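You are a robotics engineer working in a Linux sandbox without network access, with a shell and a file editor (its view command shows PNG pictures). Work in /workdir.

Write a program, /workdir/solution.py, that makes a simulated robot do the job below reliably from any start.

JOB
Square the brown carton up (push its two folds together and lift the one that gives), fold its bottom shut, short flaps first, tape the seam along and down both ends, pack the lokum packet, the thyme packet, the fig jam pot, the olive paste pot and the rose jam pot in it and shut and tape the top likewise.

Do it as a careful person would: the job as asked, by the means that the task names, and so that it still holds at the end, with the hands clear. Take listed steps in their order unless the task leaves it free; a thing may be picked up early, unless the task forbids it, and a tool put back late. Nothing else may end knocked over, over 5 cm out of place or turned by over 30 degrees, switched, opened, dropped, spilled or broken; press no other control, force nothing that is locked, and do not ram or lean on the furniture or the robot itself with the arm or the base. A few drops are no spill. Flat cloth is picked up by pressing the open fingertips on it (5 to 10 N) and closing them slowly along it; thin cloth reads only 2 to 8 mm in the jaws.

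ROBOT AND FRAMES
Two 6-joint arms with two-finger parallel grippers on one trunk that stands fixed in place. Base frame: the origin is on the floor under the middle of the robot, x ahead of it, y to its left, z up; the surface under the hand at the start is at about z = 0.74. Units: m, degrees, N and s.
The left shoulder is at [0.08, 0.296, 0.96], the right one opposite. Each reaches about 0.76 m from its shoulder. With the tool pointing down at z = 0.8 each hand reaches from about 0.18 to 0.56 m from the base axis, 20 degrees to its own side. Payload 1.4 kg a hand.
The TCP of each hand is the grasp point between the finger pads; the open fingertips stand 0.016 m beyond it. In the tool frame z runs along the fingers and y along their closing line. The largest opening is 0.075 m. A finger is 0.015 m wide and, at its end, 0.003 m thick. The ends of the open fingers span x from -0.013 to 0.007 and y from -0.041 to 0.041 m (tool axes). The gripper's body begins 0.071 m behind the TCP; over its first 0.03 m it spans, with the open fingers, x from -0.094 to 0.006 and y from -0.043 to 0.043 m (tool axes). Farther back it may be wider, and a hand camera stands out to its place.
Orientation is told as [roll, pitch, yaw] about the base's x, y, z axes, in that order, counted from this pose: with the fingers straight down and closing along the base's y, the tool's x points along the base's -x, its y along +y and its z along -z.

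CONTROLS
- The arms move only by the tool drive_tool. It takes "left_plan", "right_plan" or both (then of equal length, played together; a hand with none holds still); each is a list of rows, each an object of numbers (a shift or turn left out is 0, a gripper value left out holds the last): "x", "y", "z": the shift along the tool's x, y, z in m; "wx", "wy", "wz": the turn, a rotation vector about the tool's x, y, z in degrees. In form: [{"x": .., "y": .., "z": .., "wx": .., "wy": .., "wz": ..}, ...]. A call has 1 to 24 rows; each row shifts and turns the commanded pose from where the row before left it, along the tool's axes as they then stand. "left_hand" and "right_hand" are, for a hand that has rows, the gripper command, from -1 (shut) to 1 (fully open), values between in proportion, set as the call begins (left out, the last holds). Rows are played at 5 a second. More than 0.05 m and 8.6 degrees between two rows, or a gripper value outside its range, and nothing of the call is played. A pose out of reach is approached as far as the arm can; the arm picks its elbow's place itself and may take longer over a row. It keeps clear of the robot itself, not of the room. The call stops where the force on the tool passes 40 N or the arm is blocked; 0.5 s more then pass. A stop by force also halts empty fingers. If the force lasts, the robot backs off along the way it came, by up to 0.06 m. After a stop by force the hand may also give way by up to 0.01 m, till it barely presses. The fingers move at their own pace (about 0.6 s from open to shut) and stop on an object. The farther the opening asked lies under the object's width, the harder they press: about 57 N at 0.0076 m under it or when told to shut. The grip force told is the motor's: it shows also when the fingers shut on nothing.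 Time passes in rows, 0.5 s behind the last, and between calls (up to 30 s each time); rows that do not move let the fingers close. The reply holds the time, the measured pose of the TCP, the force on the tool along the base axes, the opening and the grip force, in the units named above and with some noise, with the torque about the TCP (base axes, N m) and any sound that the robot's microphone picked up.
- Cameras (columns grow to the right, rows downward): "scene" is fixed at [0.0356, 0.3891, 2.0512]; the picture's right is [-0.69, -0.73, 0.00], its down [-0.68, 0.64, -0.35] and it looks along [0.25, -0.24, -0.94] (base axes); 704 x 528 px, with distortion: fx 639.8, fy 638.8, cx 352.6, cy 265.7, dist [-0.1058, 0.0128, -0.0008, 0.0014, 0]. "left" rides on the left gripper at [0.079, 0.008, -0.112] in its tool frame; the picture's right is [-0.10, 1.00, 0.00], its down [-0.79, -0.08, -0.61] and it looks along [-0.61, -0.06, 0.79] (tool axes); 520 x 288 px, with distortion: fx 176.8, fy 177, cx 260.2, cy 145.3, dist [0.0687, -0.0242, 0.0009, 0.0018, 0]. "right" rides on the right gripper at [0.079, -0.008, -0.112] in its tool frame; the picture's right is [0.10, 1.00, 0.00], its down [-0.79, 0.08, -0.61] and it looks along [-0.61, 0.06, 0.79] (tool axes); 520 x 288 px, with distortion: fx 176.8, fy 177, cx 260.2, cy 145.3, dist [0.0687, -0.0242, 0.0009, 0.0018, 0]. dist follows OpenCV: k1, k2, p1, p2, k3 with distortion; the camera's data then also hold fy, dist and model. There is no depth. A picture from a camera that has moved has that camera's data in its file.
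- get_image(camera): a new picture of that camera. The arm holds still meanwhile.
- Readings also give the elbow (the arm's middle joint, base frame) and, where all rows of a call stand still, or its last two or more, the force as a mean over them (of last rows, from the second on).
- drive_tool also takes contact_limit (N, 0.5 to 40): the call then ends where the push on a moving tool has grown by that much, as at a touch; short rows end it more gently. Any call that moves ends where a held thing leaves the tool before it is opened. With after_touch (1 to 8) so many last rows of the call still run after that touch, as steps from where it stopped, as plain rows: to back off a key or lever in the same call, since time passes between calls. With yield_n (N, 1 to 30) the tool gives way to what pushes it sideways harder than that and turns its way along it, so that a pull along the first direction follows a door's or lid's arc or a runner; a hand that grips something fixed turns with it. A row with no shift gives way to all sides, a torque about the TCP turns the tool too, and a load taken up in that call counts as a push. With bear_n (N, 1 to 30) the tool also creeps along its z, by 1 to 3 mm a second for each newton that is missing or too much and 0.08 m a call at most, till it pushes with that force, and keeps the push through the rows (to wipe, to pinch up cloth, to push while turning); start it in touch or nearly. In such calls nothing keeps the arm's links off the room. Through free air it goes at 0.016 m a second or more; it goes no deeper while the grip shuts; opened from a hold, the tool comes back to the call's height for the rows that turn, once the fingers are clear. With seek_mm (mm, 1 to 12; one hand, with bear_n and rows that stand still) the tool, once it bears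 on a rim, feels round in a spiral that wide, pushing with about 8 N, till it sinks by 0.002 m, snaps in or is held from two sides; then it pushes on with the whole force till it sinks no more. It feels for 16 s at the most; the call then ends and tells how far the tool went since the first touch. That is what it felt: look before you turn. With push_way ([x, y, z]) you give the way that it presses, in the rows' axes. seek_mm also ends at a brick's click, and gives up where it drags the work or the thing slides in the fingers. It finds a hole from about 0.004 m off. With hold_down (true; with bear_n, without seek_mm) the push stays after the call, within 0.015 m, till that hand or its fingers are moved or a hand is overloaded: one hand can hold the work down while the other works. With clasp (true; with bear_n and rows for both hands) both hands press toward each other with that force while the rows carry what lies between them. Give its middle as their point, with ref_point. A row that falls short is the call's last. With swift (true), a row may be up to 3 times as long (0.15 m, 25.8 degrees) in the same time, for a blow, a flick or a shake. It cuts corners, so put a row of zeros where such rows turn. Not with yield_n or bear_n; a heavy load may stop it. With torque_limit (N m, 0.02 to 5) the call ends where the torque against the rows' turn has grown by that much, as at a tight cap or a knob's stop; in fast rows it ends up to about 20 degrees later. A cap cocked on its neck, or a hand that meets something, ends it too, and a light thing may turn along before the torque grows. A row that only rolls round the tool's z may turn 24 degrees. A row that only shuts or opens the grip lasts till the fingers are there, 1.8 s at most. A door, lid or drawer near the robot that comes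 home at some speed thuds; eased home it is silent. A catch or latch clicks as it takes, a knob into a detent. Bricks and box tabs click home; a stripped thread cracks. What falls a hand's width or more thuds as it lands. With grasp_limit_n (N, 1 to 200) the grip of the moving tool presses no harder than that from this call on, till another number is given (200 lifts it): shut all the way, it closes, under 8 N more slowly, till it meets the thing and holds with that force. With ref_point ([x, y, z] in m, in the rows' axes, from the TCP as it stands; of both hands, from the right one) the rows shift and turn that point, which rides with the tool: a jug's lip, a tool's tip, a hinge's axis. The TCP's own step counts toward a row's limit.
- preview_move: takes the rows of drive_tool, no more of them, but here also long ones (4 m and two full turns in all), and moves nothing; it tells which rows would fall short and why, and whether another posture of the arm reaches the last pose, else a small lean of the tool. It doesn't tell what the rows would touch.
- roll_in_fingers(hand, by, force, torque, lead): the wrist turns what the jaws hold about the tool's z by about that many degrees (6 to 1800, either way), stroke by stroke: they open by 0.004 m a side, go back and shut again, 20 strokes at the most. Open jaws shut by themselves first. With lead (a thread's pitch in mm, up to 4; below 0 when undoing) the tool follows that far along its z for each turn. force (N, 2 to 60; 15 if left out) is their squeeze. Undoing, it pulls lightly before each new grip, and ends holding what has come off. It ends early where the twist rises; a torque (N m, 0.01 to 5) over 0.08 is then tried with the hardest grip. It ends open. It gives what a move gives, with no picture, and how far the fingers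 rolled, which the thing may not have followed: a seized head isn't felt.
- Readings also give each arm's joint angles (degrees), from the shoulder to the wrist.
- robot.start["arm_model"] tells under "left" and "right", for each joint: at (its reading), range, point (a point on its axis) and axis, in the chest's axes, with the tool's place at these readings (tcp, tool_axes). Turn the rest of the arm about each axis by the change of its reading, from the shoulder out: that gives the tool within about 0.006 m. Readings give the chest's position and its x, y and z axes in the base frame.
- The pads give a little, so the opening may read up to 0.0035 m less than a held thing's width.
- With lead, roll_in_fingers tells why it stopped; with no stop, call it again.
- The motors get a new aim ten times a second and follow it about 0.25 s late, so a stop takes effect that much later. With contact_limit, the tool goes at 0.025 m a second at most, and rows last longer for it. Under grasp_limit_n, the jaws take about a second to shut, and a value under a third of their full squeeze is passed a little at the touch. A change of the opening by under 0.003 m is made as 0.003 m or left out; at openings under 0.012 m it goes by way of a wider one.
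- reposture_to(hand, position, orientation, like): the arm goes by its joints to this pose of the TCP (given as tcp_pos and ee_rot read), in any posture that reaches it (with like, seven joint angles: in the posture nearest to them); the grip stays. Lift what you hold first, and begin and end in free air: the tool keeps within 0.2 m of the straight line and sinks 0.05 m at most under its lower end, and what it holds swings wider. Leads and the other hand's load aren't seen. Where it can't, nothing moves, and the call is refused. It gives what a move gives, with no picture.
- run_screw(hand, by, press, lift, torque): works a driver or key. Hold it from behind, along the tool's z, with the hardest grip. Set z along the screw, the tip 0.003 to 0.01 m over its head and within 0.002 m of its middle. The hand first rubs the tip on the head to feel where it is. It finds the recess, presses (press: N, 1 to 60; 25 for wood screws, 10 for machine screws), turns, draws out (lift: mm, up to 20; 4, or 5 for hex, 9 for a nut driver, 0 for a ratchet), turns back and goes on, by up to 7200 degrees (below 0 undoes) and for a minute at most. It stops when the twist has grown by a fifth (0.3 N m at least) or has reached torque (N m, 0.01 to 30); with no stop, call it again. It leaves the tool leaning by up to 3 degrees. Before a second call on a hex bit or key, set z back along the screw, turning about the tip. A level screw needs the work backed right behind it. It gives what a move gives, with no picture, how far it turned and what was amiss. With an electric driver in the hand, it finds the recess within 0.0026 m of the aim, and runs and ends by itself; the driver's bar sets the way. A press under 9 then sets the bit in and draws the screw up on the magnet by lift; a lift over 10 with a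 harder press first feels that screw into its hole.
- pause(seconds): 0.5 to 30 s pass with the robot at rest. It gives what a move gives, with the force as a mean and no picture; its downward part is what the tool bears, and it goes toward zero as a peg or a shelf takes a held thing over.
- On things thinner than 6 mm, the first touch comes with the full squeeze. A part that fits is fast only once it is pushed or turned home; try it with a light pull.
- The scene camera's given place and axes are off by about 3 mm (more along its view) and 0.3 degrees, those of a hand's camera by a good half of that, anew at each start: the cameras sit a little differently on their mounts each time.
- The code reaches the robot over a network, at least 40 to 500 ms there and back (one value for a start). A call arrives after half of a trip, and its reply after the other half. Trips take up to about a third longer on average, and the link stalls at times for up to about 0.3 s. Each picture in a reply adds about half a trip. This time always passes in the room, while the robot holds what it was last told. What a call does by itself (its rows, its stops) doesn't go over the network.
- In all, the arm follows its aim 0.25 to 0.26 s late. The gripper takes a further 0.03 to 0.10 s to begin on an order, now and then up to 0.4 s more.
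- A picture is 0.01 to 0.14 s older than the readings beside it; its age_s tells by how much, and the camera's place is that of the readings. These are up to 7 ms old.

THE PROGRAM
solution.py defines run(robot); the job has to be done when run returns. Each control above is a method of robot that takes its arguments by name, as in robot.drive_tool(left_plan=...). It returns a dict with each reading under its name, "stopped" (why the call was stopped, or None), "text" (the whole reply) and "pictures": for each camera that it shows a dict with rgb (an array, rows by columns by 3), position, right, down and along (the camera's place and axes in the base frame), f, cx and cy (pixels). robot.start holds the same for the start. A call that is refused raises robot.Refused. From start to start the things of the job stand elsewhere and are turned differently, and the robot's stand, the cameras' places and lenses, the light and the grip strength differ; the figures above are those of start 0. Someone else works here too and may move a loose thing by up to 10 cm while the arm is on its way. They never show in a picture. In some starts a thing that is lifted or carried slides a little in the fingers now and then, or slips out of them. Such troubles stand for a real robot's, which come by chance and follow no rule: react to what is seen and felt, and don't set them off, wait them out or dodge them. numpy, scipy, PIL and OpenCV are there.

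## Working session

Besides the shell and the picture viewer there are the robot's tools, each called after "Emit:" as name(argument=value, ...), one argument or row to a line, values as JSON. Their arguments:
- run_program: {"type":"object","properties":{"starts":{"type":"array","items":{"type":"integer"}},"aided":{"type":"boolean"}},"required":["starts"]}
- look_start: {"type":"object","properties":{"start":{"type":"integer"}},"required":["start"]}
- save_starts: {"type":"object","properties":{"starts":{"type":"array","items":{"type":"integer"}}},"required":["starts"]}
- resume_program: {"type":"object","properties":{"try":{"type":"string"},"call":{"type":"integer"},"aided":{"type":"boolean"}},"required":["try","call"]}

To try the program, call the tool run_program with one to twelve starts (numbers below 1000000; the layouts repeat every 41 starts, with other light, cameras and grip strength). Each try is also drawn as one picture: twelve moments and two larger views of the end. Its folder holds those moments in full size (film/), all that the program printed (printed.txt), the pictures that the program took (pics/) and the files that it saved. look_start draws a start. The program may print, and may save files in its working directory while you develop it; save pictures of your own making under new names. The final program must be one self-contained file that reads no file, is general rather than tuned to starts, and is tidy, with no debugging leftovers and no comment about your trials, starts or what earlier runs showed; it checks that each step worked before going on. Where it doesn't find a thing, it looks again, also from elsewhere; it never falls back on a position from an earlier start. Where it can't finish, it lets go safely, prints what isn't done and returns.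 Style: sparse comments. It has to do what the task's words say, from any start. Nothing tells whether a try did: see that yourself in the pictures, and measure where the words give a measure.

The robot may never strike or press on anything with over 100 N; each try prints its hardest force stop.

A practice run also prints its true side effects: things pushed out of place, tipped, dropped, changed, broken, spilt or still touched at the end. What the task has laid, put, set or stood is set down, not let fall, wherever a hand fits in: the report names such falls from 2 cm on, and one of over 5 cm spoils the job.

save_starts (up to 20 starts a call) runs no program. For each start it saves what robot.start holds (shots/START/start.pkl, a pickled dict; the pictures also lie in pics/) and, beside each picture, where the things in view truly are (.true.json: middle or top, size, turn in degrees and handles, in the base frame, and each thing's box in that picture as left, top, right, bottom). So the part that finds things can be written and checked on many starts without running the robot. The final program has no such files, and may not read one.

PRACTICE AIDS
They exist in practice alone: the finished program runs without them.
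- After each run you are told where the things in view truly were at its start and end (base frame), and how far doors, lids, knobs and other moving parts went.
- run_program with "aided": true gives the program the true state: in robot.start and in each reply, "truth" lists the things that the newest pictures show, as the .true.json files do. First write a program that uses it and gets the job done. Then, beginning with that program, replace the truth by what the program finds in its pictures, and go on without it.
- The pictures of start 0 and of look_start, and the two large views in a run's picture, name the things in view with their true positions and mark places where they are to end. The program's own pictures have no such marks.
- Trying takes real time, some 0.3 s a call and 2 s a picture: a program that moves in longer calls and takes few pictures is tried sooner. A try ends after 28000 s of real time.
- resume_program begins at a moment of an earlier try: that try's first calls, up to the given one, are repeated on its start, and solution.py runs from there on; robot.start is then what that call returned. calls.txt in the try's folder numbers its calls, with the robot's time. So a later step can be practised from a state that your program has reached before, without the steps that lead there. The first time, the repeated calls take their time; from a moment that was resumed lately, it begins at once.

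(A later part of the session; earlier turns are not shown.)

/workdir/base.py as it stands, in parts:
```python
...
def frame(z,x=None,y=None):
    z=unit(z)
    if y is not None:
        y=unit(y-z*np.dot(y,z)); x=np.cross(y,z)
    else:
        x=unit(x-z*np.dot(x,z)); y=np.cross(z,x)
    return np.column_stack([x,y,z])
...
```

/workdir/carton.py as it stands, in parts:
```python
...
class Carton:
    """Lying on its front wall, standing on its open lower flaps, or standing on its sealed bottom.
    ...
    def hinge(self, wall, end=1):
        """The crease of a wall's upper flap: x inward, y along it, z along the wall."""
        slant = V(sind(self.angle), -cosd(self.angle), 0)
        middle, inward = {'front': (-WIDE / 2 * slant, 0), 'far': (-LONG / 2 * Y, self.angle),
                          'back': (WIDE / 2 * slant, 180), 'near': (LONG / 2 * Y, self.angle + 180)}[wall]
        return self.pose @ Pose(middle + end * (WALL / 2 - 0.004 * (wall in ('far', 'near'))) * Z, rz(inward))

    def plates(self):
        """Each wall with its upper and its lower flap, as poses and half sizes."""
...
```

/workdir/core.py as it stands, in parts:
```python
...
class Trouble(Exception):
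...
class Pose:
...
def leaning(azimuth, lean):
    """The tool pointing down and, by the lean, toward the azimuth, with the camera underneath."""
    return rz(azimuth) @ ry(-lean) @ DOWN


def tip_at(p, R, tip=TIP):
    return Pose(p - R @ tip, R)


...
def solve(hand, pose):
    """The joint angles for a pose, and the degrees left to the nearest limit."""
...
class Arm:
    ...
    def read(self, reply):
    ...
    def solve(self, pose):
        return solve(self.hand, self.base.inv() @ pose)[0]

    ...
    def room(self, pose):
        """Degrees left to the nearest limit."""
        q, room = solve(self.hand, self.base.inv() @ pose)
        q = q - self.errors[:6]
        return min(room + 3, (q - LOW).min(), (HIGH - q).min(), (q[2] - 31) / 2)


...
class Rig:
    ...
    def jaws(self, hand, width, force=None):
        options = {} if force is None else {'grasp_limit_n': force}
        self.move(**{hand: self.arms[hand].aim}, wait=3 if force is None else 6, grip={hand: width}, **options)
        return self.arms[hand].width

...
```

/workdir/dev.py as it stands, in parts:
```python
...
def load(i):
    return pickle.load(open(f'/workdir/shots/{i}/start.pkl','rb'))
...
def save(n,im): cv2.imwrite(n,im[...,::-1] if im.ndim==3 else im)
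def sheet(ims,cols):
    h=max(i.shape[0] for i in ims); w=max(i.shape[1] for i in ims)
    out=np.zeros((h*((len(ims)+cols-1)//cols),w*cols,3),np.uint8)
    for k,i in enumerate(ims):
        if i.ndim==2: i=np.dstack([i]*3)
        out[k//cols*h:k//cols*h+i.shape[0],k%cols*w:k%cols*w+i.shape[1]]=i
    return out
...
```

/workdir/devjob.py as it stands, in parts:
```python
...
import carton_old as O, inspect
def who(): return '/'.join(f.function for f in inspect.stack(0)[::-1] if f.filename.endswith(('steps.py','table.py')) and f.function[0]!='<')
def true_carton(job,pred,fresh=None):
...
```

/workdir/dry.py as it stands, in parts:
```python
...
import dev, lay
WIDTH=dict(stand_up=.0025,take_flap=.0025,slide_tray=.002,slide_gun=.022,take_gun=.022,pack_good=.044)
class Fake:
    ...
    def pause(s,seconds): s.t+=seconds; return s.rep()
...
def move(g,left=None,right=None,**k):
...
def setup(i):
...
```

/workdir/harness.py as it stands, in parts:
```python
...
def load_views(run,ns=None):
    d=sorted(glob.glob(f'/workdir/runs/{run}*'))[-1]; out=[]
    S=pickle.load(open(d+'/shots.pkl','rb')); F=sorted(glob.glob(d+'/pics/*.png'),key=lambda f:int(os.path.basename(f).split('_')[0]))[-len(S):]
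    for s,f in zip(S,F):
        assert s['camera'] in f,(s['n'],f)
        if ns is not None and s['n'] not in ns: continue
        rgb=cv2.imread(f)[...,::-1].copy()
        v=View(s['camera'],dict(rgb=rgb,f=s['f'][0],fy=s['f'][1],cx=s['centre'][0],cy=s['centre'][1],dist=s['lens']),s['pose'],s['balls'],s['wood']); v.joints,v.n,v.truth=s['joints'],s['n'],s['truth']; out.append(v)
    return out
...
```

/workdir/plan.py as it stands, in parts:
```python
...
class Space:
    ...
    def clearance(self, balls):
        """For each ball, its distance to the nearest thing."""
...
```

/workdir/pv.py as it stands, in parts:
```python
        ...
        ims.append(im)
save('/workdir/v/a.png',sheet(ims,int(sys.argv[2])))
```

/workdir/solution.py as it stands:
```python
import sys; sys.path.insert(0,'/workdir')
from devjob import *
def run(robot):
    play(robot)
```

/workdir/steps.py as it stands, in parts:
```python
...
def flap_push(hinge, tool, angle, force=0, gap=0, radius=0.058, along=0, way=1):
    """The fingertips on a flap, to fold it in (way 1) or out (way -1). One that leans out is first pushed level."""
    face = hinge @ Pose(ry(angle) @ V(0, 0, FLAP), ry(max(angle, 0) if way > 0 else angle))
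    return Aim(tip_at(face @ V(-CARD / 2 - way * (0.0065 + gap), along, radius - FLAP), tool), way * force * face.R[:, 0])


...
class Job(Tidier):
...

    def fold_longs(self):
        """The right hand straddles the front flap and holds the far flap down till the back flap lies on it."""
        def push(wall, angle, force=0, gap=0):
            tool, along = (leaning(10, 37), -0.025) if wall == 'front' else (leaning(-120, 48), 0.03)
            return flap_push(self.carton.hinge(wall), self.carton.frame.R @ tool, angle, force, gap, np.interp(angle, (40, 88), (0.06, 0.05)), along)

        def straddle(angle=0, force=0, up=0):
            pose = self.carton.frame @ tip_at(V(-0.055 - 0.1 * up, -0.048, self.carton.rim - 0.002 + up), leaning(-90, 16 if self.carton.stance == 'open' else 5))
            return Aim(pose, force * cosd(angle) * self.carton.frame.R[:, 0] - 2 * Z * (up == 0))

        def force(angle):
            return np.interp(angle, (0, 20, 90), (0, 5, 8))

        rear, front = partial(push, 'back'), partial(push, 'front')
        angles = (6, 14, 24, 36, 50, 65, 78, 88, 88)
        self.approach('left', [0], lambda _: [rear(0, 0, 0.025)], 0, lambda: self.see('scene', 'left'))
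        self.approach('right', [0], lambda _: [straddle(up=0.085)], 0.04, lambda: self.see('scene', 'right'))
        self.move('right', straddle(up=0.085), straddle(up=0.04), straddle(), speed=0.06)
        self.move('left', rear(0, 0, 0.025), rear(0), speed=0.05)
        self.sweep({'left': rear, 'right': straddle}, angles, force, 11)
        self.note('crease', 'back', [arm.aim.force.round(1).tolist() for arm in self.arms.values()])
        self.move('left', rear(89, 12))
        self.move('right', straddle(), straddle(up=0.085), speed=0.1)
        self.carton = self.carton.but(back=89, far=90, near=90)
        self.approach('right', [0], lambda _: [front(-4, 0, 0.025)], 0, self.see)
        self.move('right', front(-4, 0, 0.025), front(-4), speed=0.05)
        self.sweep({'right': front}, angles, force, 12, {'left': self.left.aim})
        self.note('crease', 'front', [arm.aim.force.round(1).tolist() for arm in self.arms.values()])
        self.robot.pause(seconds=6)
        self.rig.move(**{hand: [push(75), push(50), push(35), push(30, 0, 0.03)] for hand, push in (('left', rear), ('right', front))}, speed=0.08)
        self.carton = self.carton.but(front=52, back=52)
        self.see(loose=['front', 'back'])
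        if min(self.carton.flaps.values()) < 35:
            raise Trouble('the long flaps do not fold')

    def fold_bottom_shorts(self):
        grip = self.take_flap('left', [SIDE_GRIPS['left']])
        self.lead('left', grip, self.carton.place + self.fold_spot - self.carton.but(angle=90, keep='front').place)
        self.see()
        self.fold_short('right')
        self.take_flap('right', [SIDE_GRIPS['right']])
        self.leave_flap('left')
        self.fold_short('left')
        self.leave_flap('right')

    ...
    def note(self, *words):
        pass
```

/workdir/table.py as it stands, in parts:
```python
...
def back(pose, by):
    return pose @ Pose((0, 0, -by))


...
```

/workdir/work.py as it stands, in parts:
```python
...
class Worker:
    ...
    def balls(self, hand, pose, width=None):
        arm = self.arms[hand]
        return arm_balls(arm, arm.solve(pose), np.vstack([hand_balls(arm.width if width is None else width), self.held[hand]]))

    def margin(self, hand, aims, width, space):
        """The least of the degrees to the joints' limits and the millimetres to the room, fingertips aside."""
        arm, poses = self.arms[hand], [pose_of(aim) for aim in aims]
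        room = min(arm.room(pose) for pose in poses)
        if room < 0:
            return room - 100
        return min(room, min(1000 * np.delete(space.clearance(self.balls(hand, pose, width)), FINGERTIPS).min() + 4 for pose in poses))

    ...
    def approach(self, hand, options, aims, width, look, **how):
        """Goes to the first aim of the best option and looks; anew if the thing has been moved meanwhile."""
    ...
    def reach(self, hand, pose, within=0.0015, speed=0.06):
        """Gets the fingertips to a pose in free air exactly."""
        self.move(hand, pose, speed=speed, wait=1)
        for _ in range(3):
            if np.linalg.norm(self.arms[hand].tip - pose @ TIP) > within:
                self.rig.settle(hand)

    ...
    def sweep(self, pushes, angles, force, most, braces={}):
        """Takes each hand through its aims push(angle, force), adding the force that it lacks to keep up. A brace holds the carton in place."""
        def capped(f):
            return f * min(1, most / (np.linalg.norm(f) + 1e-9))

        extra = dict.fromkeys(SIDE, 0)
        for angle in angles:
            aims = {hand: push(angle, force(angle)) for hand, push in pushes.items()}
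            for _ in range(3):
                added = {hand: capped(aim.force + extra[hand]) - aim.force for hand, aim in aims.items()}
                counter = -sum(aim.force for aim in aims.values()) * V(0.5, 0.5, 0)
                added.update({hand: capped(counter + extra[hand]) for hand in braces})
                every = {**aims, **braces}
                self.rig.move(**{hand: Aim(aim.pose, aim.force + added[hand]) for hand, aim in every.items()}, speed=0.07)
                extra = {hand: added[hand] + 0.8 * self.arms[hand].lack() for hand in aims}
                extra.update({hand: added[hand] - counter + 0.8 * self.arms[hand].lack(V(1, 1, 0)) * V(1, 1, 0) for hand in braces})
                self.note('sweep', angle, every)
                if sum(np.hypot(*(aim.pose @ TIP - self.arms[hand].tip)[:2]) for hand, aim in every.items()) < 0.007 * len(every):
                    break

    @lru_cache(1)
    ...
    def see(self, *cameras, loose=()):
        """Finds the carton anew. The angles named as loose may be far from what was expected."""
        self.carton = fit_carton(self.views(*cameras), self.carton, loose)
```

```bash
cd /workdir && cat > ed.py <<'E'
def sub(f,a,b,n=1):
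    s=open(f).read(); assert s.count(a)>=1,(f,a); open(f,'w').write(s.replace(a,b) if n==0 else s.replace(a,b,n))
def between(f,a,b,new):
    s=open(f).read(); i=s.index(a); j=s.index(b,i+1) if b else len(s); open(f,'w').write(s[:i]+new+s[j:])
E
python - <<'E'
from ed import *
between('steps.py','    def fold_longs','    def fold_bottom_shorts','''    def fold_longs(self):
        """The right hand holds both short flaps down till the back flap lies on them, and then folds the front flap."""
        def push(wall, angle, force=0, gap=0):
            tool, along = (leaning(10, 37), -0.02) if wall == 'front' else (leaning(-145, 55) @ rz(-70), -0.005)
            return flap_push(self.carton.hinge(wall), self.carton.frame.R @ tool, angle, force, gap, np.interp(angle, (40, 88), (0.06, 0.05)), along)

        def hold(up, force=0, aside=0):
            return Aim(self.carton.frame @ tip_at(V(-0.043 - 0.1 * max(up, 0), -aside, self.carton.rim + up), leaning(0, 14)), -force * Z)

        def force(angle):
            return np.interp(angle, (0, 20, 90), (0, 4, 6.5))

        rear, front = partial(push, 'back'), partial(push, 'front')
        angles = (6, 14, 24, 36, 50, 65, 78, 88, 88)
        self.approach('right', [0], lambda _: [hold(0.085, aside=0.008)], 0.075, lambda: self.see('scene', 'right'))
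        self.reach('right', hold(0.04, aside=0.008).pose, speed=0.08)
        self.move('right', hold(0.012, 1), hold(-0.009, 3.5), speed=0.05)
        self.approach('left', [0], lambda _: [rear(0, 0, 0.025)], 0, lambda: self.see('scene', 'left'))
        self.move('left', rear(0, 0, 0.025), rear(0), speed=0.05)
        folded = self.sweep({'left': rear}, angles, force, 10, {'right': hold(-0.009, 3.5)})
        self.note('crease', 'back')
        self.move('left', rear(89, 10 * folded))
        self.move('right', hold(0), hold(0.085), speed=0.1)
        if folded:
            self.carton = self.carton.but(back=89, far=90, near=90)
            self.approach('right', [0], lambda _: [front(-4, 0, 0.025)], 0, self.see)
            self.move('right', front(-4, 0, 0.025), front(-4), speed=0.05)
            folded = self.sweep({'right': front}, angles, force, 10, {'left': self.left.aim})
            self.note('crease', 'front')
            self.robot.pause(seconds=6)
            self.rig.move(**{hand: [push(75), push(50), push(35), push(30, 0, 0.03)] for hand, push in (('left', rear), ('right', front))}, speed=0.08)
        self.carton = self.carton.but(front=52, back=52)
        self.see(loose=['front', 'back'])
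        if min(self.carton.flaps.values()) < 35:
            raise Trouble('the long flaps do not fold')

''')
sub('work.py','''                if sum(np.hypot(*(aim.pose @ TIP - self.arms[hand].tip)[:2]) for hand, aim in every.items()) < 0.007 * len(every):
                    break
''','''                lag = sum(np.linalg.norm((aim.pose @ TIP - self.arms[hand].tip) * V(1, 1, hand in aims)) for hand, aim in every.items())
                if lag < 0.007 * len(every):
                    break
            if lag > 0.012 + 0.006 * len(every):
                return False
        return True
''')
E
python dry.py 123456789ab 34 2>&1 | tail
```

```text
layout 34 front 218 rear 628
   ROOMr tape/run_tape 7
   TIGHTl turn_over/both 0 [ 24.  65.  32.  84.  30. -90.]
   ARMS pack/splay -1
   time 888
```

Emit:
resume_program(
  try="061_start34",
  call=182,
  aided=true,
)

```text
start 34: the program ran to its end; ended at 447 s after 108 calls; force stops 0; side effects: none; picture: runs/062_start34/film.png
truly, at the start (base frame, m): brown carton middle [0.444, -0.048, 0.742], turned -100.0 degrees; lokum packet middle [0.545, 0.395, 0.759], turned -77.0 degrees; brown carton inside top [0.4, -0.04, 0.813], turned -100.0 degrees; thyme packet middle [0.571, 0.278, 0.761], turned -77.0 degrees; fig jam pot middle [0.614, 0.441, 0.765], turned -77.0 degrees; olive paste pot middle [0.632, 0.363, 0.765], turned -77.0 degrees; rose jam pot middle [0.649, 0.285, 0.765], turned -77.0 degrees; brown carton left bottom flap middle [0.368, -0.004, 0.748], turned to 0.0 degrees (shut 90.0, open 0.0); brown carton front bottom flap middle [0.359, -0.033, 0.742], turned to 0.0 degrees (shut 90.0, open 0.0); brown carton back bottom flap middle [0.334, -0.171, 0.751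], turned to 0.0 degrees (shut 90.0, open 0.0); brown carton left wall middle [0.449, -0.019, 0.748], turned to 2.0 degrees (shut 90.0, open 0.0); brown carton back wall middle [0.419, -0.186, 0.751], turned to 178.0 degrees (shut 90.0, open 0.0); brown carton left top flap middle [0.53, -0.033, 0.748], turned to 0.0 degrees (shut 90.0, open 0.0); brown carton front top flap middle [0.529, -0.063, 0.742], turned to 0.0 degrees (shut 90.0, open 0.0); brown carton back top flap middle [0.504, -0.201, 0.751], turned to 0.0 degrees (shut 90.0, open 0.0)
truly, at the end (base frame, m): brown carton middle [0.369, -0.201, 0.861], turned -18.0 degrees; lokum packet middle [0.545, 0.395, 0.759], turned -77.0 degrees; brown carton inside top [0.391, -0.133, 0.906], turned -18.0 degrees; thyme packet middle [0.571, 0.278, 0.761], turned -77.0 degrees; fig jam pot middle [0.614, 0.441, 0.765], turned -77.0 degrees; olive paste pot middle [0.632, 0.363, 0.765], turned -77.0 degrees; rose jam pot middle [0.649, 0.285, 0.765], turned -77.0 degrees; brown carton back bottom flap middle [0.419, -0.067, 0.948], turned to 1.1 degrees (shut 90.0, open 0.0); brown carton front bottom flap middle [0.369, -0.2, 0.948], turned to 1.3 degrees (shut 90.0, open 0.0); brown carton back wall middle [0.419, -0.066, 0.861], turned to 92.7 degrees (shut 90.0, open 0.0); brown carton right bottom flap middle [0.458, -0.153, 0.913], turned to 82.2 degrees (shut 90.0, open 0.0); brown carton left bottom flap middle [0.33, -0.115, 0.913], turned to 82.8 degrees (shut 90.0, open 0.0); brown carton right wall middle [0.491, -0.165, 0.861], turned to 87.3 degrees (shut 90.0, open 0.0); brown carton left wall middle [0.297, -0.102, 0.861], turned to 87.3 degrees (shut 90.0, open 0.0); brown carton back top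 flap middle [0.419, -0.067, 0.775], turned to 1.1 degrees (shut 90.0, open 0.0); brown carton front top flap middle [0.369, -0.2, 0.775], turned to 1.4 degrees (shut 90.0, open 0.0)
truly, parts that move: brown carton left bottom flap turns from 90 (shut) to 0 (open) degrees: 0 at the start, 0 to 147.3 on the way, 82.8 at the end; brown carton front bottom flap turns from 90 (shut) to 0 (open) degrees: 0 at the start, -3.7 to 1.8 on the way, 1.3 at the end; brown carton back bottom flap turns from 90 (shut) to 0 (open) degrees: 0 at the start, -10.8 to 9.3 on the way, 1.1 at the end; brown carton left wall turns from 90 (shut) to 0 (open) degrees: 2 at the start, 2 to 91.5 on the way, 87.3 at the end; brown carton back wall turns from 90 (shut) to 0 (open) degrees: 178 at the start, 88.5 to 178 on the way, 92.7 at the end; brown carton left top flap turns from 90 (shut) to 0 (open) degrees: 0 at the start, 0 to 0 on the way, 0 at the end; brown carton front top flap turns from 90 (shut) to 0 (open) degrees: 0 at the start, -0.3 to 3 on the way, 1.4 at the end; brown carton back top flap turns from 90 (shut) to 0 (open) degrees: 0 at the start, -0.7 to 11.1 on the way, 1.1 at the end
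EXC Trouble('the long flaps do not fold')
```

```bash
cd /workdir && sed -n '/see fold_longs/,$p' runs/062_start34/log.txt | grep -v '^  ' | cut -c1-110 | head -48
```

```text
#238 see fold_longs o(426 -85 55.6) 87 -1,82,-1,95 err [-5, 4] [-0. -0.]  
#245 see fold_longs o(426 -85 55.5) 87 -2,95,-1,94 err [-4, 4] [ 0. -1.]  
#247 swp 6 l[2,-1,-6][-1,0,0] r[-2,1,-2][1,0,-4] gap 37
#248 swp 14 l[-2,1,-1][-3,1,0] r[-1,1,-2][2,0,-4] gap 17
#249 swp 24 l[-4,3,-5][-3,1,0] r[0,1,-2][2,0,-4] gap 5
#250 swp 36 l[2,2,-7][-2,1,-1] r[1,0,-2][2,0,-4] gap 1
#251 swp 50 l[9,-1,-8][-2,1,-1] r[1,0,-3][2,0,-4] gap -1
#252 swp 65 l[7,0,-8][-2,0,-2] r[-6,2,-4][1,0,-4] gap 0
#253 swp 65 l[6,0,-10][-3,0,-1] r[-5,2,-5][2,-1,-4] gap -7
#254 swp 65 l[5,-1,-10][-4,1,1] r[-5,2,-5][3,-1,-4] gap -11
#255 swp 78 l[3,-1,-4][-3,1,1] r[-1,-1,-6][3,-1,-4] gap -14
#256 swp 88 l[3,-1,1][-2,1,1] r[0,-1,-6][2,-1,-4] gap -7
#257 swp 88 l[3,-1,0][-3,1,1] r[1,-2,-6][2,0,-4] gap -7
#258 note crease back o(396 -128 56.7) 87 -1,102,-4,101 0
#265 see fold_longs o(397 -128 57.6) 87 -2,97,-1,96 err [29, 50] [-0. -1.] BAD o(426 -78 57.6) 86 -11,91,89,96
#269 see fold_longs o(397 -128 57.7) 87 -2,97,-1,96 err [-5, 3] [-1. -0.]  
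#271 swp 6 r[3,-1,1][1,0,0] l[13,23,-63][-1,0,-10] gap 169
#272 swp 6 r[4,-2,2][1,0,0] l[5,6,-56][-6,-6,-10] gap 149
#273 swp 14 r[3,0,0][1,0,0] l[0,3,-54][-7,-7,-10] gap 131
#274 swp 24 r[3,0,-1][2,0,-1] l[0,3,-54][-8,-7,-10] gap 119
#275 swp 36 r[-6,-1,-3][1,0,-1] l[0,2,-53][-7,-7,-10] gap 110
#276 swp 50 r[-13,-1,-6][1,0,-2] l[4,0,-55][-7,-7,-10] gap 97
#277 swp 50 r[-10,-2,-5][3,1,-2] l[6,0,-55][-7,-7,-10] gap 89
#278 swp 50 r[-8,0,-5][5,2,-2] l[7,0,-56][-8,-7,-10] gap 83
#279 swp 65 r[-6,-3,5][5,2,-2] l[13,1,-58][-8,-7,-10] gap 71
#280 swp 65 r[-5,-4,2][7,2,-5] l[15,1,-60][-8,-6,-10] gap 65
#281 swp 65 r[-3,-5,2][8,2,-6] l[16,3,-61][-8,-6,-10] gap 61
#282 swp 78 r[-2,-9,13][7,3,-7] l[18,3,-63][-8,-6,-10] gap 57
#283 swp 78 r[-2,-9,13][6,2,-7] l[19,3,-63][-8,-6,-10] gap 59
#284 swp 78 r[-2,-10,12][6,2,-8] l[19,3,-63][-9,-5,-10] gap 61
#285 note crease front o(431 -118 71.7) 87 1,87,9,84 23
#290 see fold_longs o(394 -134 72.1) 87 1,82,1,83 err [-2, 8] [-9. -6.] BAD o(392 -126 62.7) 81 54,90,57,93 
#290 EXC Traceback (most recent call last):
core.Trouble: the long flaps do not fold
```

```bash
cd /workdir
cat > t/g1.py <<'E'
import sys; sys.path.insert(0,'/workdir')
from dry import *
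os.chdir('/tmp/dry'); job=setup(34)
def gap(a,b): return 1000*Space([(Pose((9,9,9)),V(0,0,0))],a).clearance(b).min()
for st,hs in (('open',(56,46,36)),('sealed',(46,36))):
  for h in hs:
    out=[]
    for lean,flip,y in product((30,40,50,60,70,80),(1,-1),(.07,)):
        m=[]
        c=Carton(st,[*job.tape_spots[st][:2],h,88,0,90,0,90]); F=c.frame
        hold=F@tip_at(V(-.043,0,c.rim-.008),leaning(0,14)); B=job.balls('right',hold,.075)
        for a in (0,20,40,60,75):
            p=c.hinge('back')@Pose(R=ry(a))@tip_at(V(-CARD/2,-y,.05),rx(lean)@rz(90*flip)@DOWN)
            A=job.balls('left',p,0.003); P=c.but(back=a).plates(); del P[7]
            m.append((job.left.room(p),gap(A,B),1000*Space(P).clearance(A).min(),1000*Space(job.things['leaflet']+TRUNK).clearance(A).min()))
        if np.min(m,0)[0]>-25: print(st,h,lean,flip,np.array(m)[:,0].round(),np.min(m,0)[1:].round(),job.left.solve(p).round())
E
python t/g1.py
```

```text
open 56 30 1 [29. 27. 24. 20. 11.] [-24. -20.  69.] [ 69.  58.  59.  80. 166.  25.]
open 56 40 1 [36. 34. 33. 23. 10.] [-17. -21.  67.] [ 70.  39.  94.  23. 168. -14.]
open 56 50 1 [43. 42. 41. 25. 15.] [ -2. -20.  56.] [ 70.  32. 116. -24. 163. -46.]
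open 56 60 1 [46. 48. 44. 31. 24.] [ 14. -17.  46.] [ 70.  30. 128. -51. 154. -61.]
open 56 70 1 [35. 37. 38. 34. 17.] [24. -6. 35.] [ 68.  30. 137. -68. 143. -69.]
open 56 80 1 [26. 28. 28. 16.  5.] [29. -5. 23.] [ 66.  30. 144. -80. 131. -73.]
open 46 30 1 [27. 29. 30. 26. 13.] [-24. -20.  77.] [ 68.  38.  96.  19. 165. -20.]
open 46 40 1 [35. 36. 38. 29. 18.] [-17. -21.  66.] [ 68.  31. 116. -22. 160. -47.]
open 46 50 1 [42. 43. 45. 36. 27.] [ -2. -20.  57.] [ 68.  29. 128. -46. 151. -60.]
open 46 60 1 [48. 46. 43. 40. 23.] [ 14. -17.  47.] [ 66.  27. 137. -62. 141. -68.]
open 46 70 1 [38. 36. 33. 27. 10.] [24. -6. 36.] [ 63.  27. 144. -75. 128. -72.]
open 46 80 1 [29. 27. 25. 12.  0.] [29. -5. 26.] [ 59.  28. 149. -85. 115. -74.]
open 36 30 1 [24. 29. 34. 33. 20.] [-24. -20.  76.] [ 67.  31. 115. -20. 158. -48.]
open 36 40 1 [32. 37. 41. 39. 29.] [-17. -21.  69.] [ 66.  27. 127. -42. 149. -61.]
open 36 50 1 [39. 43. 47. 43. 28.] [ -2. -20.  59.] [ 64.  26. 136. -57. 138. -68.]
open 36 60 1 [45. 47. 40. 34. 16.] [ 14. -17.  49.] [ 61.  25. 143. -69. 126. -72.]
open 36 70 1 [43. 37. 32. 24.  6.] [24. -6. 40.] [ 56.  25. 149. -79. 112. -74.]
open 36 80 1 [35. 30. 25. 11. -2.] [29. -5. 34.] [ 51.  27. 152. -87.  96. -75.]
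sealed 46 30 1 [33. 35. 35. 26. 13.] [-24. -20.  39.] [ 68.  47.  99.   7. 165. -20.]
sealed 46 40 1 [40. 42. 42. 29. 18.] [-17. -21.  21.] [ 68.  43. 117. -34. 160. -47.]
sealed 46 50 1 [47. 48. 47. 36. 25.] [ -2. -20.   4.] [ 68.  43. 128. -60. 151. -60.]
sealed 46 60 1 [40. 38. 37. 27.  8.] [ 14. -17. -12.] [ 66.  44. 135. -77. 141. -68.]
sealed 46 70 1 [31. 29. 24.  8. -6.] [ 24.  -6. -19.] [ 63.  46. 141. -91. 128. -72.]
sealed 46 80 1 [ 15.  12.   3.  -8. -17.] [ 29.  -5. -17.] [  59.   49.  146. -102.  115.  -74.]
sealed 36 30 1 [31. 35. 39. 33. 20.] [-24. -20.  33.] [ 67.  42. 117. -33. 158. -48.]
sealed 36 40 1 [38. 42. 45. 39. 29.] [-17. -21.  16.] [ 66.  41. 127. -56. 149. -61.]
sealed 36 50 1 [44. 48. 43. 36. 12.] [ -2. -20.   2.] [ 64.  42. 135. -73. 138. -68.]
sealed 36 60 1 [45. 39. 34. 19. -1.] [ 14. -17.  -6.] [ 61.  43. 142. -86. 126. -72.]
sealed 36 70 1 [ 37.  31.  22.   4. -12.] [24. -6. -7.] [ 56.  46. 146. -97. 112. -74.]
sealed 36 80 1 [ 19.  14.   3. -10. -20.] [29. -5.  1.] [  51.   49.  149. -105.   96.  -75.]
```

```bash
cd /workdir && cat > t/g1.py <<'E'
import sys; sys.path.insert(0,'/workdir')
from dry import *
os.chdir('/tmp/dry'); job=setup(34)
def gap(a,b): return 1000*Space([(Pose((9,9,9)),V(0,0,0))],a).clearance(b).min()
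for st,h in (('open',56),('sealed',46)):
    for lean,y,r in product((50,60,65),(.076,),(.052,)):
        m=[]
        c=Carton(st,[.41,-.08,h,88,0,90,0,90]); F=c.frame
        hold=F@tip_at(V(-.043,0,c.rim-.008),leaning(0,14)); B=job.balls('right',hold,.075)
        for a,b in ((0,.04),(0,0),(40,0),(50,0),(60,0),(30,.04)):
            p=back(c.hinge('back')@Pose(R=ry(a))@tip_at(V(-CARD/2,-y,r),rx(lean)@rz(90)@DOWN),b)
            A=job.balls('left',p,0.003+b*.8); P=c.but(back=a).plates(); del P[7]
            m.append((job.left.room(p),gap(A,B),1000*Space(P).clearance(A).min(),1000*Space(job.things['leaflet']+TRUNK).clearance(A).min()))
        print(st,lean,*np.array(m).T.round().astype(int))
E
python t/g1.py
```

```text
open 50 [45 44 40 31 24 42] [48 37 14  9  4 36] [ 75  49  25   0 -22  48] [117 118  92  83  73 101]
open 60 [41 43 42 35 29 45] [52 41 21 21 20 43] [ 70  48  28   4 -11  51] [ 95 104  86  80  75  79]
open 65 [34 38 41 38 32 38] [54 43 25 25 27 47] [67 47 32  9 -2 48] [83 97 85 82 77 70]
sealed 50 [44 47 45 41 34 42] [48 37 14  9  4 36] [ 75  49  25   0 -22  48] [108 117  87  70  39  72]
sealed 60 [31 36 34 34 27 29] [52 41 21 21 20 43] [ 70  48  28   4 -11  51] [ 95 118  82  55  27  72]
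sealed 65 [25 31 30 27 17 23] [54 43 25 25 27 47] [67 47 32  9 -2 48] [ 93 118  71  46  19  77]
```

```bash
cd /workdir && python - <<'E'
from ed import *
between('steps.py','    def fold_longs','    def fold_bottom_shorts','''    def bend_back_flap(self):
        """Folds the back flap half way by its corner, pressing down so that the carton stays."""
        def at(angle, force=0, out=0):
            flap = self.carton.hinge('back') @ Pose(R=ry(angle))
            return Aim(back(flap @ tip_at(V(-CARD / 2, -0.076, 0.052), rx(63) @ rz(90) @ DOWN), out), -force * Z)

        for _ in range(3):
            self.approach('left', [0], lambda _: [at(self.carton.flaps['back'], out=0.045)], 0.035, lambda: self.see('scene', 'left'))
            start = self.carton.flaps['back']
            self.move('left', at(start, out=0.045), at(start), speed=0.07, wait=1)
            if held := self.rig.jaws('left', 0, 200) > 0.001:
                self.move('left', at(start, 7), *[at(angle, 7) for angle in (15, 28, 40, 52) if angle > start], speed=0.06, spin=25, wait=4)
                self.note('crease', 'half')
                start = 28
                self.move('left', at(40, 4), at(start))
            self.rig.jaws('left', 0.03)
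            self.move('left', at(start, out=0.05), speed=0.08)
            if held:
                self.carton = self.carton.but(back=start)
                return
        raise Trouble('the back flap is not to be taken')

    def fold_longs(self):
        """The right hand holds both short flaps down till the back flap lies on them, and then folds the front flap."""
        def push(wall, angle, force=0, gap=0):
            tool, along, first = (leaning(10, 37), -0.012, 0) if wall == 'front' else (leaning(-145, 55) @ rz(-70), -0.005, 25)
            return flap_push(self.carton.hinge(wall), self.carton.frame.R @ tool, angle, force, gap, np.interp(angle, (first, 88), (0.062, 0.049)), along)

        def hold(up, force=0, aside=0):
            return Aim(self.carton.frame @ tip_at(V(-0.043 - 0.1 * max(up, 0), -aside, self.carton.rim + up), leaning(0, 14)), -force * Z)

        rear, front = partial(push, 'back'), partial(push, 'front')
        angles = (6, 14, 24, 36, 50, 65, 78, 88, 88)
        self.approach('right', [0], lambda _: [hold(0.085, aside=0.008)], 0.075, lambda: self.see('scene', 'right'))
        self.reach('right', hold(0.04, aside=0.008).pose, speed=0.08)
        self.move('right', hold(0.012, 1), hold(-0.009, 3.5), speed=0.05)
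        self.carton = self.carton.but(far=96, near=96)
        self.bend_back_flap()
        self.approach('left', [0], lambda _: [rear(22, 0, 0.02)], 0, lambda: self.see('scene', 'left', loose=['back']))
        self.move('left', rear(22, 0, 0.02), rear(24), speed=0.05)
        folded = self.sweep({'left': rear}, angles[3:], lambda angle: np.interp(angle, (25, 55, 90), (0, 4, 6.5)), 10, {'right': hold(-0.009, 3.5)})
        self.note('crease', 'back')
        self.move('left', rear(89, 10 * folded))
        self.move('right', hold(0), hold(0.085), speed=0.1)
        if folded:
            self.carton = self.carton.but(back=89, far=90, near=90)
            self.approach('right', [0], lambda _: [front(-4, 0, 0.025)], 0, self.see)
            self.move('right', front(-4, 0, 0.025), front(-4), speed=0.05)
            folded = self.sweep({'right': front}, angles, lambda angle: np.interp(angle, (0, 20, 90), (0, 4, 6.5)), 10, {'left': self.left.aim})
            self.note('crease', 'front')
            self.robot.pause(seconds=6)
            self.rig.move(**{hand: [push(75), push(50), push(35), push(30, 0, 0.03)] for hand, push in (('left', rear), ('right', front))}, speed=0.08)
        self.carton = self.carton.but(front=52, back=52)
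        self.see(loose=['front', 'back'])
        if min(self.carton.flaps.values()) < 35:
            raise Trouble('the long flaps do not fold')

''')
sub('dry.py','WIDTH=dict(','WIDTH=dict(bend_back_flap=.0025,')
E
python dry.py 1234 34 2>&1 | tail
```

```text
layout 34 front 218 rear 628
   time 291
```

Emit:
resume_program(
  try="061_start34",
  call=182,
  aided=true,
)

```text
start 34: the program ran to its end; ended at 638 s after 235 calls; force stops 0; side effects: none; picture: runs/063_start34/film.png
truly, at the start (base frame, m): brown carton middle [0.444, -0.048, 0.742], turned -100.0 degrees; lokum packet middle [0.545, 0.395, 0.759], turned -77.0 degrees; brown carton inside top [0.4, -0.04, 0.813], turned -100.0 degrees; thyme packet middle [0.571, 0.278, 0.761], turned -77.0 degrees; fig jam pot middle [0.614, 0.441, 0.765], turned -77.0 degrees; olive paste pot middle [0.632, 0.363, 0.765], turned -77.0 degrees; rose jam pot middle [0.649, 0.285, 0.765], turned -77.0 degrees; brown carton left bottom flap middle [0.368, -0.004, 0.748], turned to 0.0 degrees (shut 90.0, open 0.0); brown carton front bottom flap middle [0.359, -0.033, 0.742], turned to 0.0 degrees (shut 90.0, open 0.0); brown carton back bottom flap middle [0.334, -0.171, 0.751], turned to 0.0 degrees (shut 90.0, open 0.0); brown carton left wall middle [0.449, -0.019, 0.748], turned to 2.0 degrees (shut 90.0, open 0.0); brown carton back wall middle [0.419, -0.186, 0.751], turned to 178.0 degrees (shut 90.0, open 0.0); brown carton left top flap middle [0.53, -0.033, 0.748], turned to 0.0 degrees (shut 90.0, open 0.0); brown carton front top flap middle [0.529, -0.063, 0.742], turned to 0.0 degrees (shut 90.0, open 0.0); brown carton back top flap middle [0.504, -0.201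, 0.751], turned to 0.0 degrees (shut 90.0, open 0.0)
truly, at the end (base frame, m): brown carton middle [0.402, -0.147, 0.861], turned -34.0 degrees; lokum packet middle [0.545, 0.395, 0.759], turned -77.0 degrees; brown carton inside top [0.442, -0.087, 0.906], turned -34.0 degrees; thyme packet middle [0.571, 0.278, 0.761], turned -77.0 degrees; fig jam pot middle [0.614, 0.441, 0.765], turned -77.0 degrees; olive paste pot middle [0.632, 0.363, 0.765], turned -77.0 degrees; rose jam pot middle [0.649, 0.285, 0.765], turned -77.0 degrees; brown carton front bottom flap middle [0.422, -0.117, 0.912], turned to 90.3 degrees (shut 90.0, open 0.0); brown carton left bottom flap middle [0.388, -0.053, 0.908], turned to 90.0 degrees (shut 90.0, open 0.0); brown carton right bottom flap middle [0.5, -0.124, 0.907], turned to 91.5 degrees (shut 90.0, open 0.0); brown carton back bottom flap middle [0.467, -0.06, 0.912], turned to 90.3 degrees (shut 90.0, open 0.0); brown carton left wall middle [0.36, -0.032, 0.861], turned to 87.2 degrees (shut 90.0, open 0.0); brown carton right wall middle [0.529, -0.145, 0.861], turned to 87.2 degrees (shut 90.0, open 0.0); brown carton back wall middle [0.487, -0.031, 0.861], turned to 92.8 degrees (shut 90.0, open 0.0); brown carton left top flap middle [0.36, -0.032, 0.779], turned to 0.0 degrees (shut 90.0, open 0.0); brown carton back top flap middle [0.486, -0.031, 0.775], turned to 0.8 degrees (shut 90.0, open 0.0)
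truly, parts that move: brown carton left bottom flap turns from 90 (shut) to 0 (open) degrees: 0 at the start, 0 to 100.4 on the way, 90 at the end; brown carton front bottom flap turns from 90 (shut) to 0 (open) degrees: 0 at the start, -3 to 90.3 on the way, 90.3 at the end; brown carton back bottom flap turns from 90 (shut) to 0 (open) degrees: 0 at the start, -2.3 to 90.6 on the way, 90.3 at the end; brown carton left wall turns from 90 (shut) to 0 (open) degrees: 2 at the start, 2 to 87.6 on the way, 87.2 at the end; brown carton back wall turns from 90 (shut) to 0 (open) degrees: 178 at the start, 92.4 to 178 on the way, 92.8 at the end; brown carton left top flap turns from 90 (shut) to 0 (open) degrees: 0 at the start, 0 to 0 on the way, 0 at the end; brown carton front top flap turns from 90 (shut) to 0 (open) degrees: 0 at the start, -0.5 to 5.3 on the way, 0.8 at the end; brown carton back top flap turns from 90 (shut) to 0 (open) degrees: 0 at the start, -0.1 to 10.2 on the way, 0.8 at the end
EXC Trouble('the front flap is not to be taken')
```

```bash
cd /workdir && sed -n '/see fold_longs/,$p' runs/063_start34/log.txt | grep -v -e '^  ' -e ' roll ' -e 'heard: rip$' | cut -c1-120 | head -70
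```

```text
#221 see fold_longs o(428 -82 55.5) 87 -1,82,-1,96 err [-5, 3] [-0. -0.]  
#229 see bend_back_flap o(428 -82 55.5) 87 -2,94,-1,94 err [-7, 5] [-0.  2.]  
#233 note crease half o(428 -83 55.0) 88 -2,95,51,95 0
#239 see fold_longs o(428 -83 55.0) 87 -2,96,24,96 err [-5, 3] [-0. -0.]  
#241 swp 36 l[3,-2,-5][-1,0,-1] r[1,-1,-1][1,0,-4] gap 14
#242 swp 50 l[2,-1,0][-2,0,-2] r[0,0,-1][1,0,-4] gap 5
#243 swp 65 l[1,-1,4][-2,1,-4] r[0,0,-2][1,0,-4] gap 5
#244 swp 78 l[-2,-2,5][-2,1,-5] r[0,0,-4][1,0,-4] gap 15
#245 swp 88 l[-2,2,-6][0,1,-7] r[0,0,-4][0,0,-4] gap 25
#246 swp 88 l[-2,2,-7][0,1,-6] r[0,0,-4][0,0,-4] gap 26
#247 note crease back o(426 -85 55.1) 87 -2,100,89,100 0
#254 see fold_longs o(426 -85 55.1) 87 -2,98,91,97 err [-4, 4] [-1.  0.]  
#256 swp 6 r[0,-2,0][1,0,0] l[-3,2,-8][-1,0,-10] gap 124
#257 swp 14 r[-2,0,-1][3,0,-1] l[-3,2,-8][-1,0,-10] gap 110
#258 swp 24 r[-4,0,-3][4,0,-2] l[-2,2,-8][-1,0,-10] gap 95
#259 swp 36 r[-9,3,-7][5,0,-2] l[3,1,-8][-1,-1,-10] gap 82
#260 swp 36 r[-4,0,-3][5,0,-2] l[3,1,-9][-2,-1,-10] gap 78
#261 swp 50 r[-1,-3,2][5,0,-2] l[3,1,-9][-2,-2,-10] gap 62
#262 swp 65 r[3,-3,5][5,1,-4] l[3,1,-9][-3,-2,-10] gap 48
#263 swp 78 r[4,-2,6][4,1,-6] l[3,1,-9][-3,-3,-10] gap 42
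#264 swp 88 r[3,-3,1][3,1,-7] l[-2,0,-8][-3,-3,-10] gap 43
#265 swp 88 r[3,-3,-1][2,1,-7] l[-2,0,-8][-3,-3,-10] gap 47
#266 note crease front o(428 -81 55.0) 87 84,98,91,97 0
#271 see fold_longs o(429 -80 55.0) 87 48,98,53,97 err [-5, 2] [-0.  0.]  
#271 == 4 t=437 cpu=6 real=165
#274 loc tape  (514 -446 7.0) err (-6 9 0.8)  
#290 loc tape  (517 -459 47.0) err (-9 6 0.6)  
#294 loc tape  (517 -459 47.0) err (-8 8 0.9)  
#306 see hold_flaps o(429 -80 55.0) 87 48,98,53,97 err [-6, 3] [ 0. -1.]  
#309 see hold_flaps o(430 -79 54.9) 87 90,95,90,91 err [-5, 1] [-0. -1.]  
#314 note gun over roller [1, -83, 212] off [-1, 1, 1] o(430 -79 54.9) 87 90,94,90,90
#321   TXT heard: snap
#324 note gun wall 6.4 -115.4 roller [1, -115, 110] off [-2, 1, 2] o(430 -79 54.9) 87 90,93,90,90
#335 note gun top roller [-3, -52, 183] off [-1, 1, 0] o(430 -79 54.9) 87 90,93,90,90
#338   TXT heard: rip, rip
#345 note gun end roller [3, 80, 182] off [-2, 0, -3] o(430 -79 54.8) 87 90,93,90,90
#356 note gun down roller [0, 111, 115] off [-3, 3, -1] o(431 -79 55.3) 87 90,92,90,90
#358   TXT heard: snap
#359   TXT right hand out of reach, approached as far as the arm can: row 2 (row 2: the arm would meet the other arm; sh
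#373 see tape o(443 -89 56.6) 87 90,92,90,90 err [-10, 5] [-0. -5.]  
#373 == 5 t=574 cpu=10 real=413
#377 see turn_over o(444 -89 56.6) 87 90,92,90,90 err [-4, 2] [-0. -1.] BAD o(440 -87 56.4) 86 80,91,90,86 
#381 see turn_over o(444 -89 56.6) 87 90,92,90,90 err [-4, 2] [-0.  1.]  
#384 note hanging o(445 -87 56.3) 87 90,92,90,90 0
#389 see turn_over o(444 -89 56.4) 87 90,92,90,90 err [-2, 2] [ 0. -1.] BAD s(442 -87 56.7) 86 -1,-1,-1,-2 
#389 == 6 t=599 cpu=11 real=447
#394 see take_flap o(444 -89 56.4) 87 90,92,90,90 err [-5, 1] [-0. -0.]  
#403 see take_flap o(444 -89 56.4) 87 90,92,90,90 err [-5, 2] [0. 0.]  
#412 see take_flap o(444 -89 56.4) 87 90,92,90,90 err [-5, 1] [0. 0.]  
#417 EXC Traceback (most recent call last):
core.Trouble: the front flap is not to be taken
```

```bash
cd /workdir
cat > pn.py <<'E'
# pn.py run cols width n1 n2:crop ... : pictures by CALL number
import sys,glob,os,pickle,cv2,numpy as np
sys.path.insert(0,'/workdir'); import harness
from dev import save,sheet
d=sorted(glob.glob(f'/workdir/runs/{sys.argv[1]}*'))[-1]; S=pickle.load(open(d+'/shots.pkl','rb')); F=sorted(glob.glob(d+'/pics/*.png'),key=lambda f:int(os.path.basename(f).split('_')[0]))[-len(S):]
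ims=[]
for a in sys.argv[4:]:
    n,_,c=a.partition(':')
    if n[0]=='f': f=sorted(glob.glob(f'{d}/film/{n[1:]}*.png'))[0]; cam='scene'
    else: k=min(range(len(S)),key=lambda k:abs(S[k]['n']-int(n))); f=F[k]; cam=S[k]['camera']; n=str(S[k]['n'])+cam[0]
    im=cv2.imread(f)[...,::-1]
    if cam!='scene': im=im[::-1,::-1]
    if c=='c': c='330,130,570,330' if cam=='scene' else '100,60,420,288'
    if c: x0,y0,x1,y1=map(int,c.split(',')); im=im[y0:y1,x0:x1]
    k=float(sys.argv[3])/im.shape[1]; im=cv2.resize(np.ascontiguousarray(im),None,fx=k,fy=k,interpolation=cv2.INTER_CUBIC if k>1 else cv2.INTER_AREA)
    im=(255*(im/255.)**.75).astype(np.uint8); cv2.putText(im,n,(4,14),0,.5,(0,255,255),1); ims.append(im)
save('/workdir/v/a.png',sheet(ims,int(sys.argv[2])))
E
python pn.py 063 3 400 371:c 372 373 377 381 384:c; grep -A3 -B14 'gun down' runs/063*/log.txt | grep roll | cut -c1-80
```

```text
#341 roll [80, 183] [3, 80, 183] [-7, 0] [ 1.5 -6. ] 1
#345 note gun end roller [3, 80, 182] off [-2, 0, -3] o(430 -79 54.8) 87 90,93,9
#346 roll [86, 182] [2, 87, 183] [-8, 0] [ 1.5 -4.8] 1
#347 roll [94, 182] [-1, 93, 183] [-7, 0] [ 1.5 -4.8] 0
#348 roll [102, 182] [-2, 113, 165] [-14, 0] [ 1.5 -4.8] 0
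#349 roll [124, 158] [-1, 127, 139] [-16, 11] [ 1.7 -1.8] 0
#350 roll [119, 152] [-6, 112, 151] [-16, 12] [-2.5 -1.5] 1
#351 roll [119, 150] [-1, 111, 155] [-16, 9] [-5.5 -0.6] 0
#352 roll [111, 140] [3, 110, 135] [-16, 12] [-6.  -2.5] 1
#353 roll [111, 128] [1, 111, 126] [-16, 13] [-6.  -2.5] 0
#354 roll [111, 116] [0, 111, 115] [-16, 14] [-6.  -2.5] 0
#356 note gun down roller [0, 111, 115] off [-3, 3, -1] o(431 -79 55.3) 87 90,92
#357 roll [111, 116] [1, 110, 124] [-16, 10] [-4.  0.] 0
#358 roll [111, 116] [5, 114, 128] [-15, 3] [-4.  0.] 0
```

View /workdir/v/a.png

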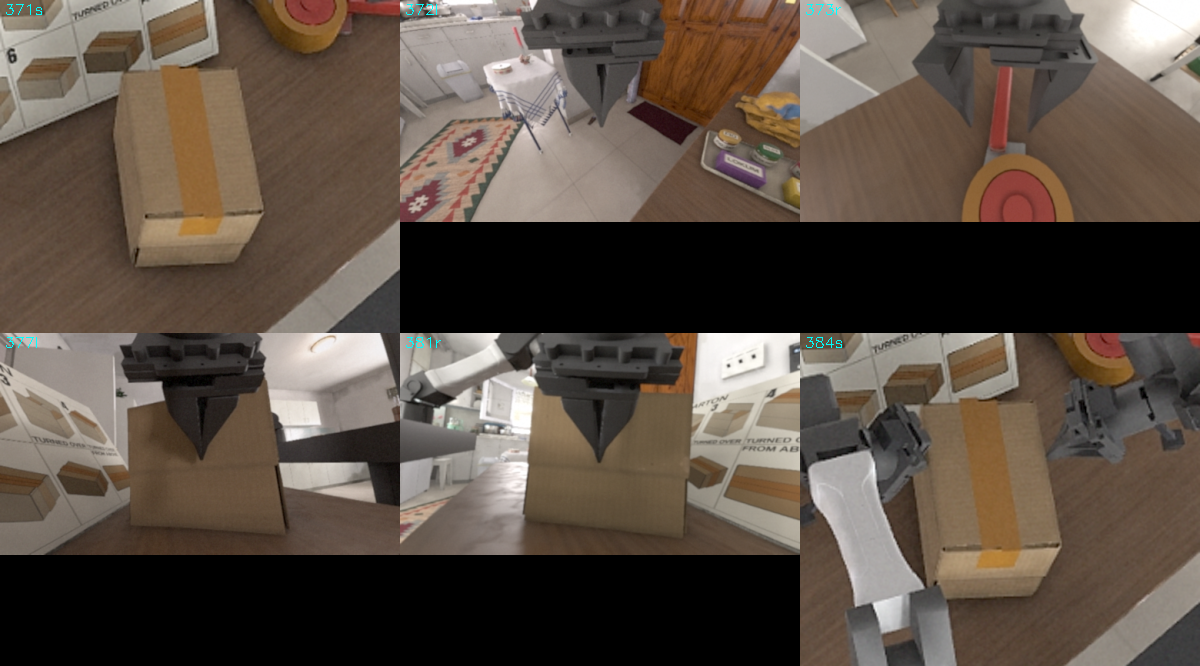

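```bash
cd /workdir && grep -n -A22 "def swing_over" job.py | cut -c1-170 | head -30; cat > t/g1.py <<'E'
import sys; sys.path.insert(0,'/workdir')
from dry import *
os.chdir('/tmp/dry'); job=setup(34); job.places={}
for x,y,h in ((.42,-.08,56),(.42,-.03,56),(.39,-.05,56),(.37,-.03,56),(.40,0,56),(.43,0.02,56),(.40,-.03,70)):
    c=job.carton=Carton('open',[x,y,h,88,90,90,90,90]); out=[]
    def pivot(hand, option, y, z, gap=0):
        side, point = SIDE[hand], V(0.004, 0, 0.016)
        return c.frame@tip_at(V(side * (WIDE / 2 + CARD + gap), y, z), leaning(90 + 90 * side + option[0], option[1])@rz(option[2]), point)
    space = job.space(skip=['carton'], more=[(c.frame @ Pose((0, 0, 0.13)), V(WIDE / 2 - 0.002, LONG / 2 + 0.04, 0.14))])
    for hand in SIDE:
        R=[(job.margin(hand,[pivot(hand,o,.012,*at) for at in ((0.082, 0.025), (0.082,), (0.16,))],0,space),o) for o in product(range(-60,61,10),range(40,80,5),(0,))]
        m,o=max(R,key=lambda r:min(r[0],20)-.1*abs(r[1][0])); out+=[round(m),o]
    print(x,y,h,out)
E
python t/g1.py
```

```text
359:def swing_over(g,W,force=5,a=.012,low=.082,half=.0735):
360-    """W: frame on the table, x from the right hand to the left."""
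361-    at=V(.004,0,.016)
362-    def pivot(h,plan,y,z,out=0,f=0):
363-        s=SIDE[h]; return Aim(W@tip_at(V(s*(half+out),y,z),leaning(90+90*s+plan[0],plan[1]),at),-s*f*W.R[:,0],at)
364-    sp=Space(TRUNK+[TOP]+FIXED34); HB=hand_balls(0)
365-    def score(h,plan):
366-        m=99
367-        for z,out in ((low,.02),(low,0),(.155,0)):
368-            P=pivot(h,plan,0,z,out).pose; b=arm_balls(h,solve(h,P)[0],HB)
369-            plane=((W.inv()@b[:,:3])[:,0]*SIDE[h]-half-b[:,3])[[2,3,4,5]+list(range(8,20))].min()
370-            m=min(m,g.arms[h].room(P),1000*sp.clearance(b).min()-5,1000*plane)
371-        return m
372-    plans={h:max(((az,l) for az in range(-40,41,10) for l in range(45,80,5)),key=lambda p:score(h,p)) for h in SIDE}
373-    print(plans,[score(h,plans[h]) for h in SIDE])
374-    two=lambda *way:{h:[pivot(h,plans[h],*p) for p in way] for h in SIDE}
375-    for h in SIDE: g.jaws(h,0); travel(g,h,pivot(h,plans[h],a,low,.02),gun=False)
376-    g.move(**two((a,low,.002),(a,low,0,force)),speed=.04,wait=1); show(g); state(g,'t0')
377-    g.move(**two((a-.02,low+.03,0,force)),speed=.06); state(g,'t1')
378-    g.move(**two((a-.03,.16,0,force)),speed=.06); show(g); state(g,'t2'); state(g,'t3'); g.robot.pause(seconds=2); state(g,'t4')
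379-    g.move(**two((a-.03,.125,0,force),(-a,.176-low-.006,0,force)),speed=.05); show(g); state(g,'t5')
380-    g.move(**two((-a,.176-low-.006,0,0),(-a,.176-low,.02)),speed=.05)
381-    return state(g,'t6')
0.42 -0.08 56 [18, (20, 70, 0), 20, (20, 70, 0)]
0.42 -0.03 56 [18, (20, 70, 0), 20, (20, 70, 0)]
0.39 -0.05 56 [18, (20, 70, 0), 17, (20, 65, 0)]
0.37 -0.03 56 [18, (20, 70, 0), 17, (30, 75, 0)]
0.4 0 56 [17, (20, 65, 0), 17, (10, 60, 0)]
0.43 0.02 56 [16, (30, 70, 0), 20, (10, 65, 0)]
0.4 -0.03 70 [20, (10, 65, 0), 20, (0, 65, 0)]
```

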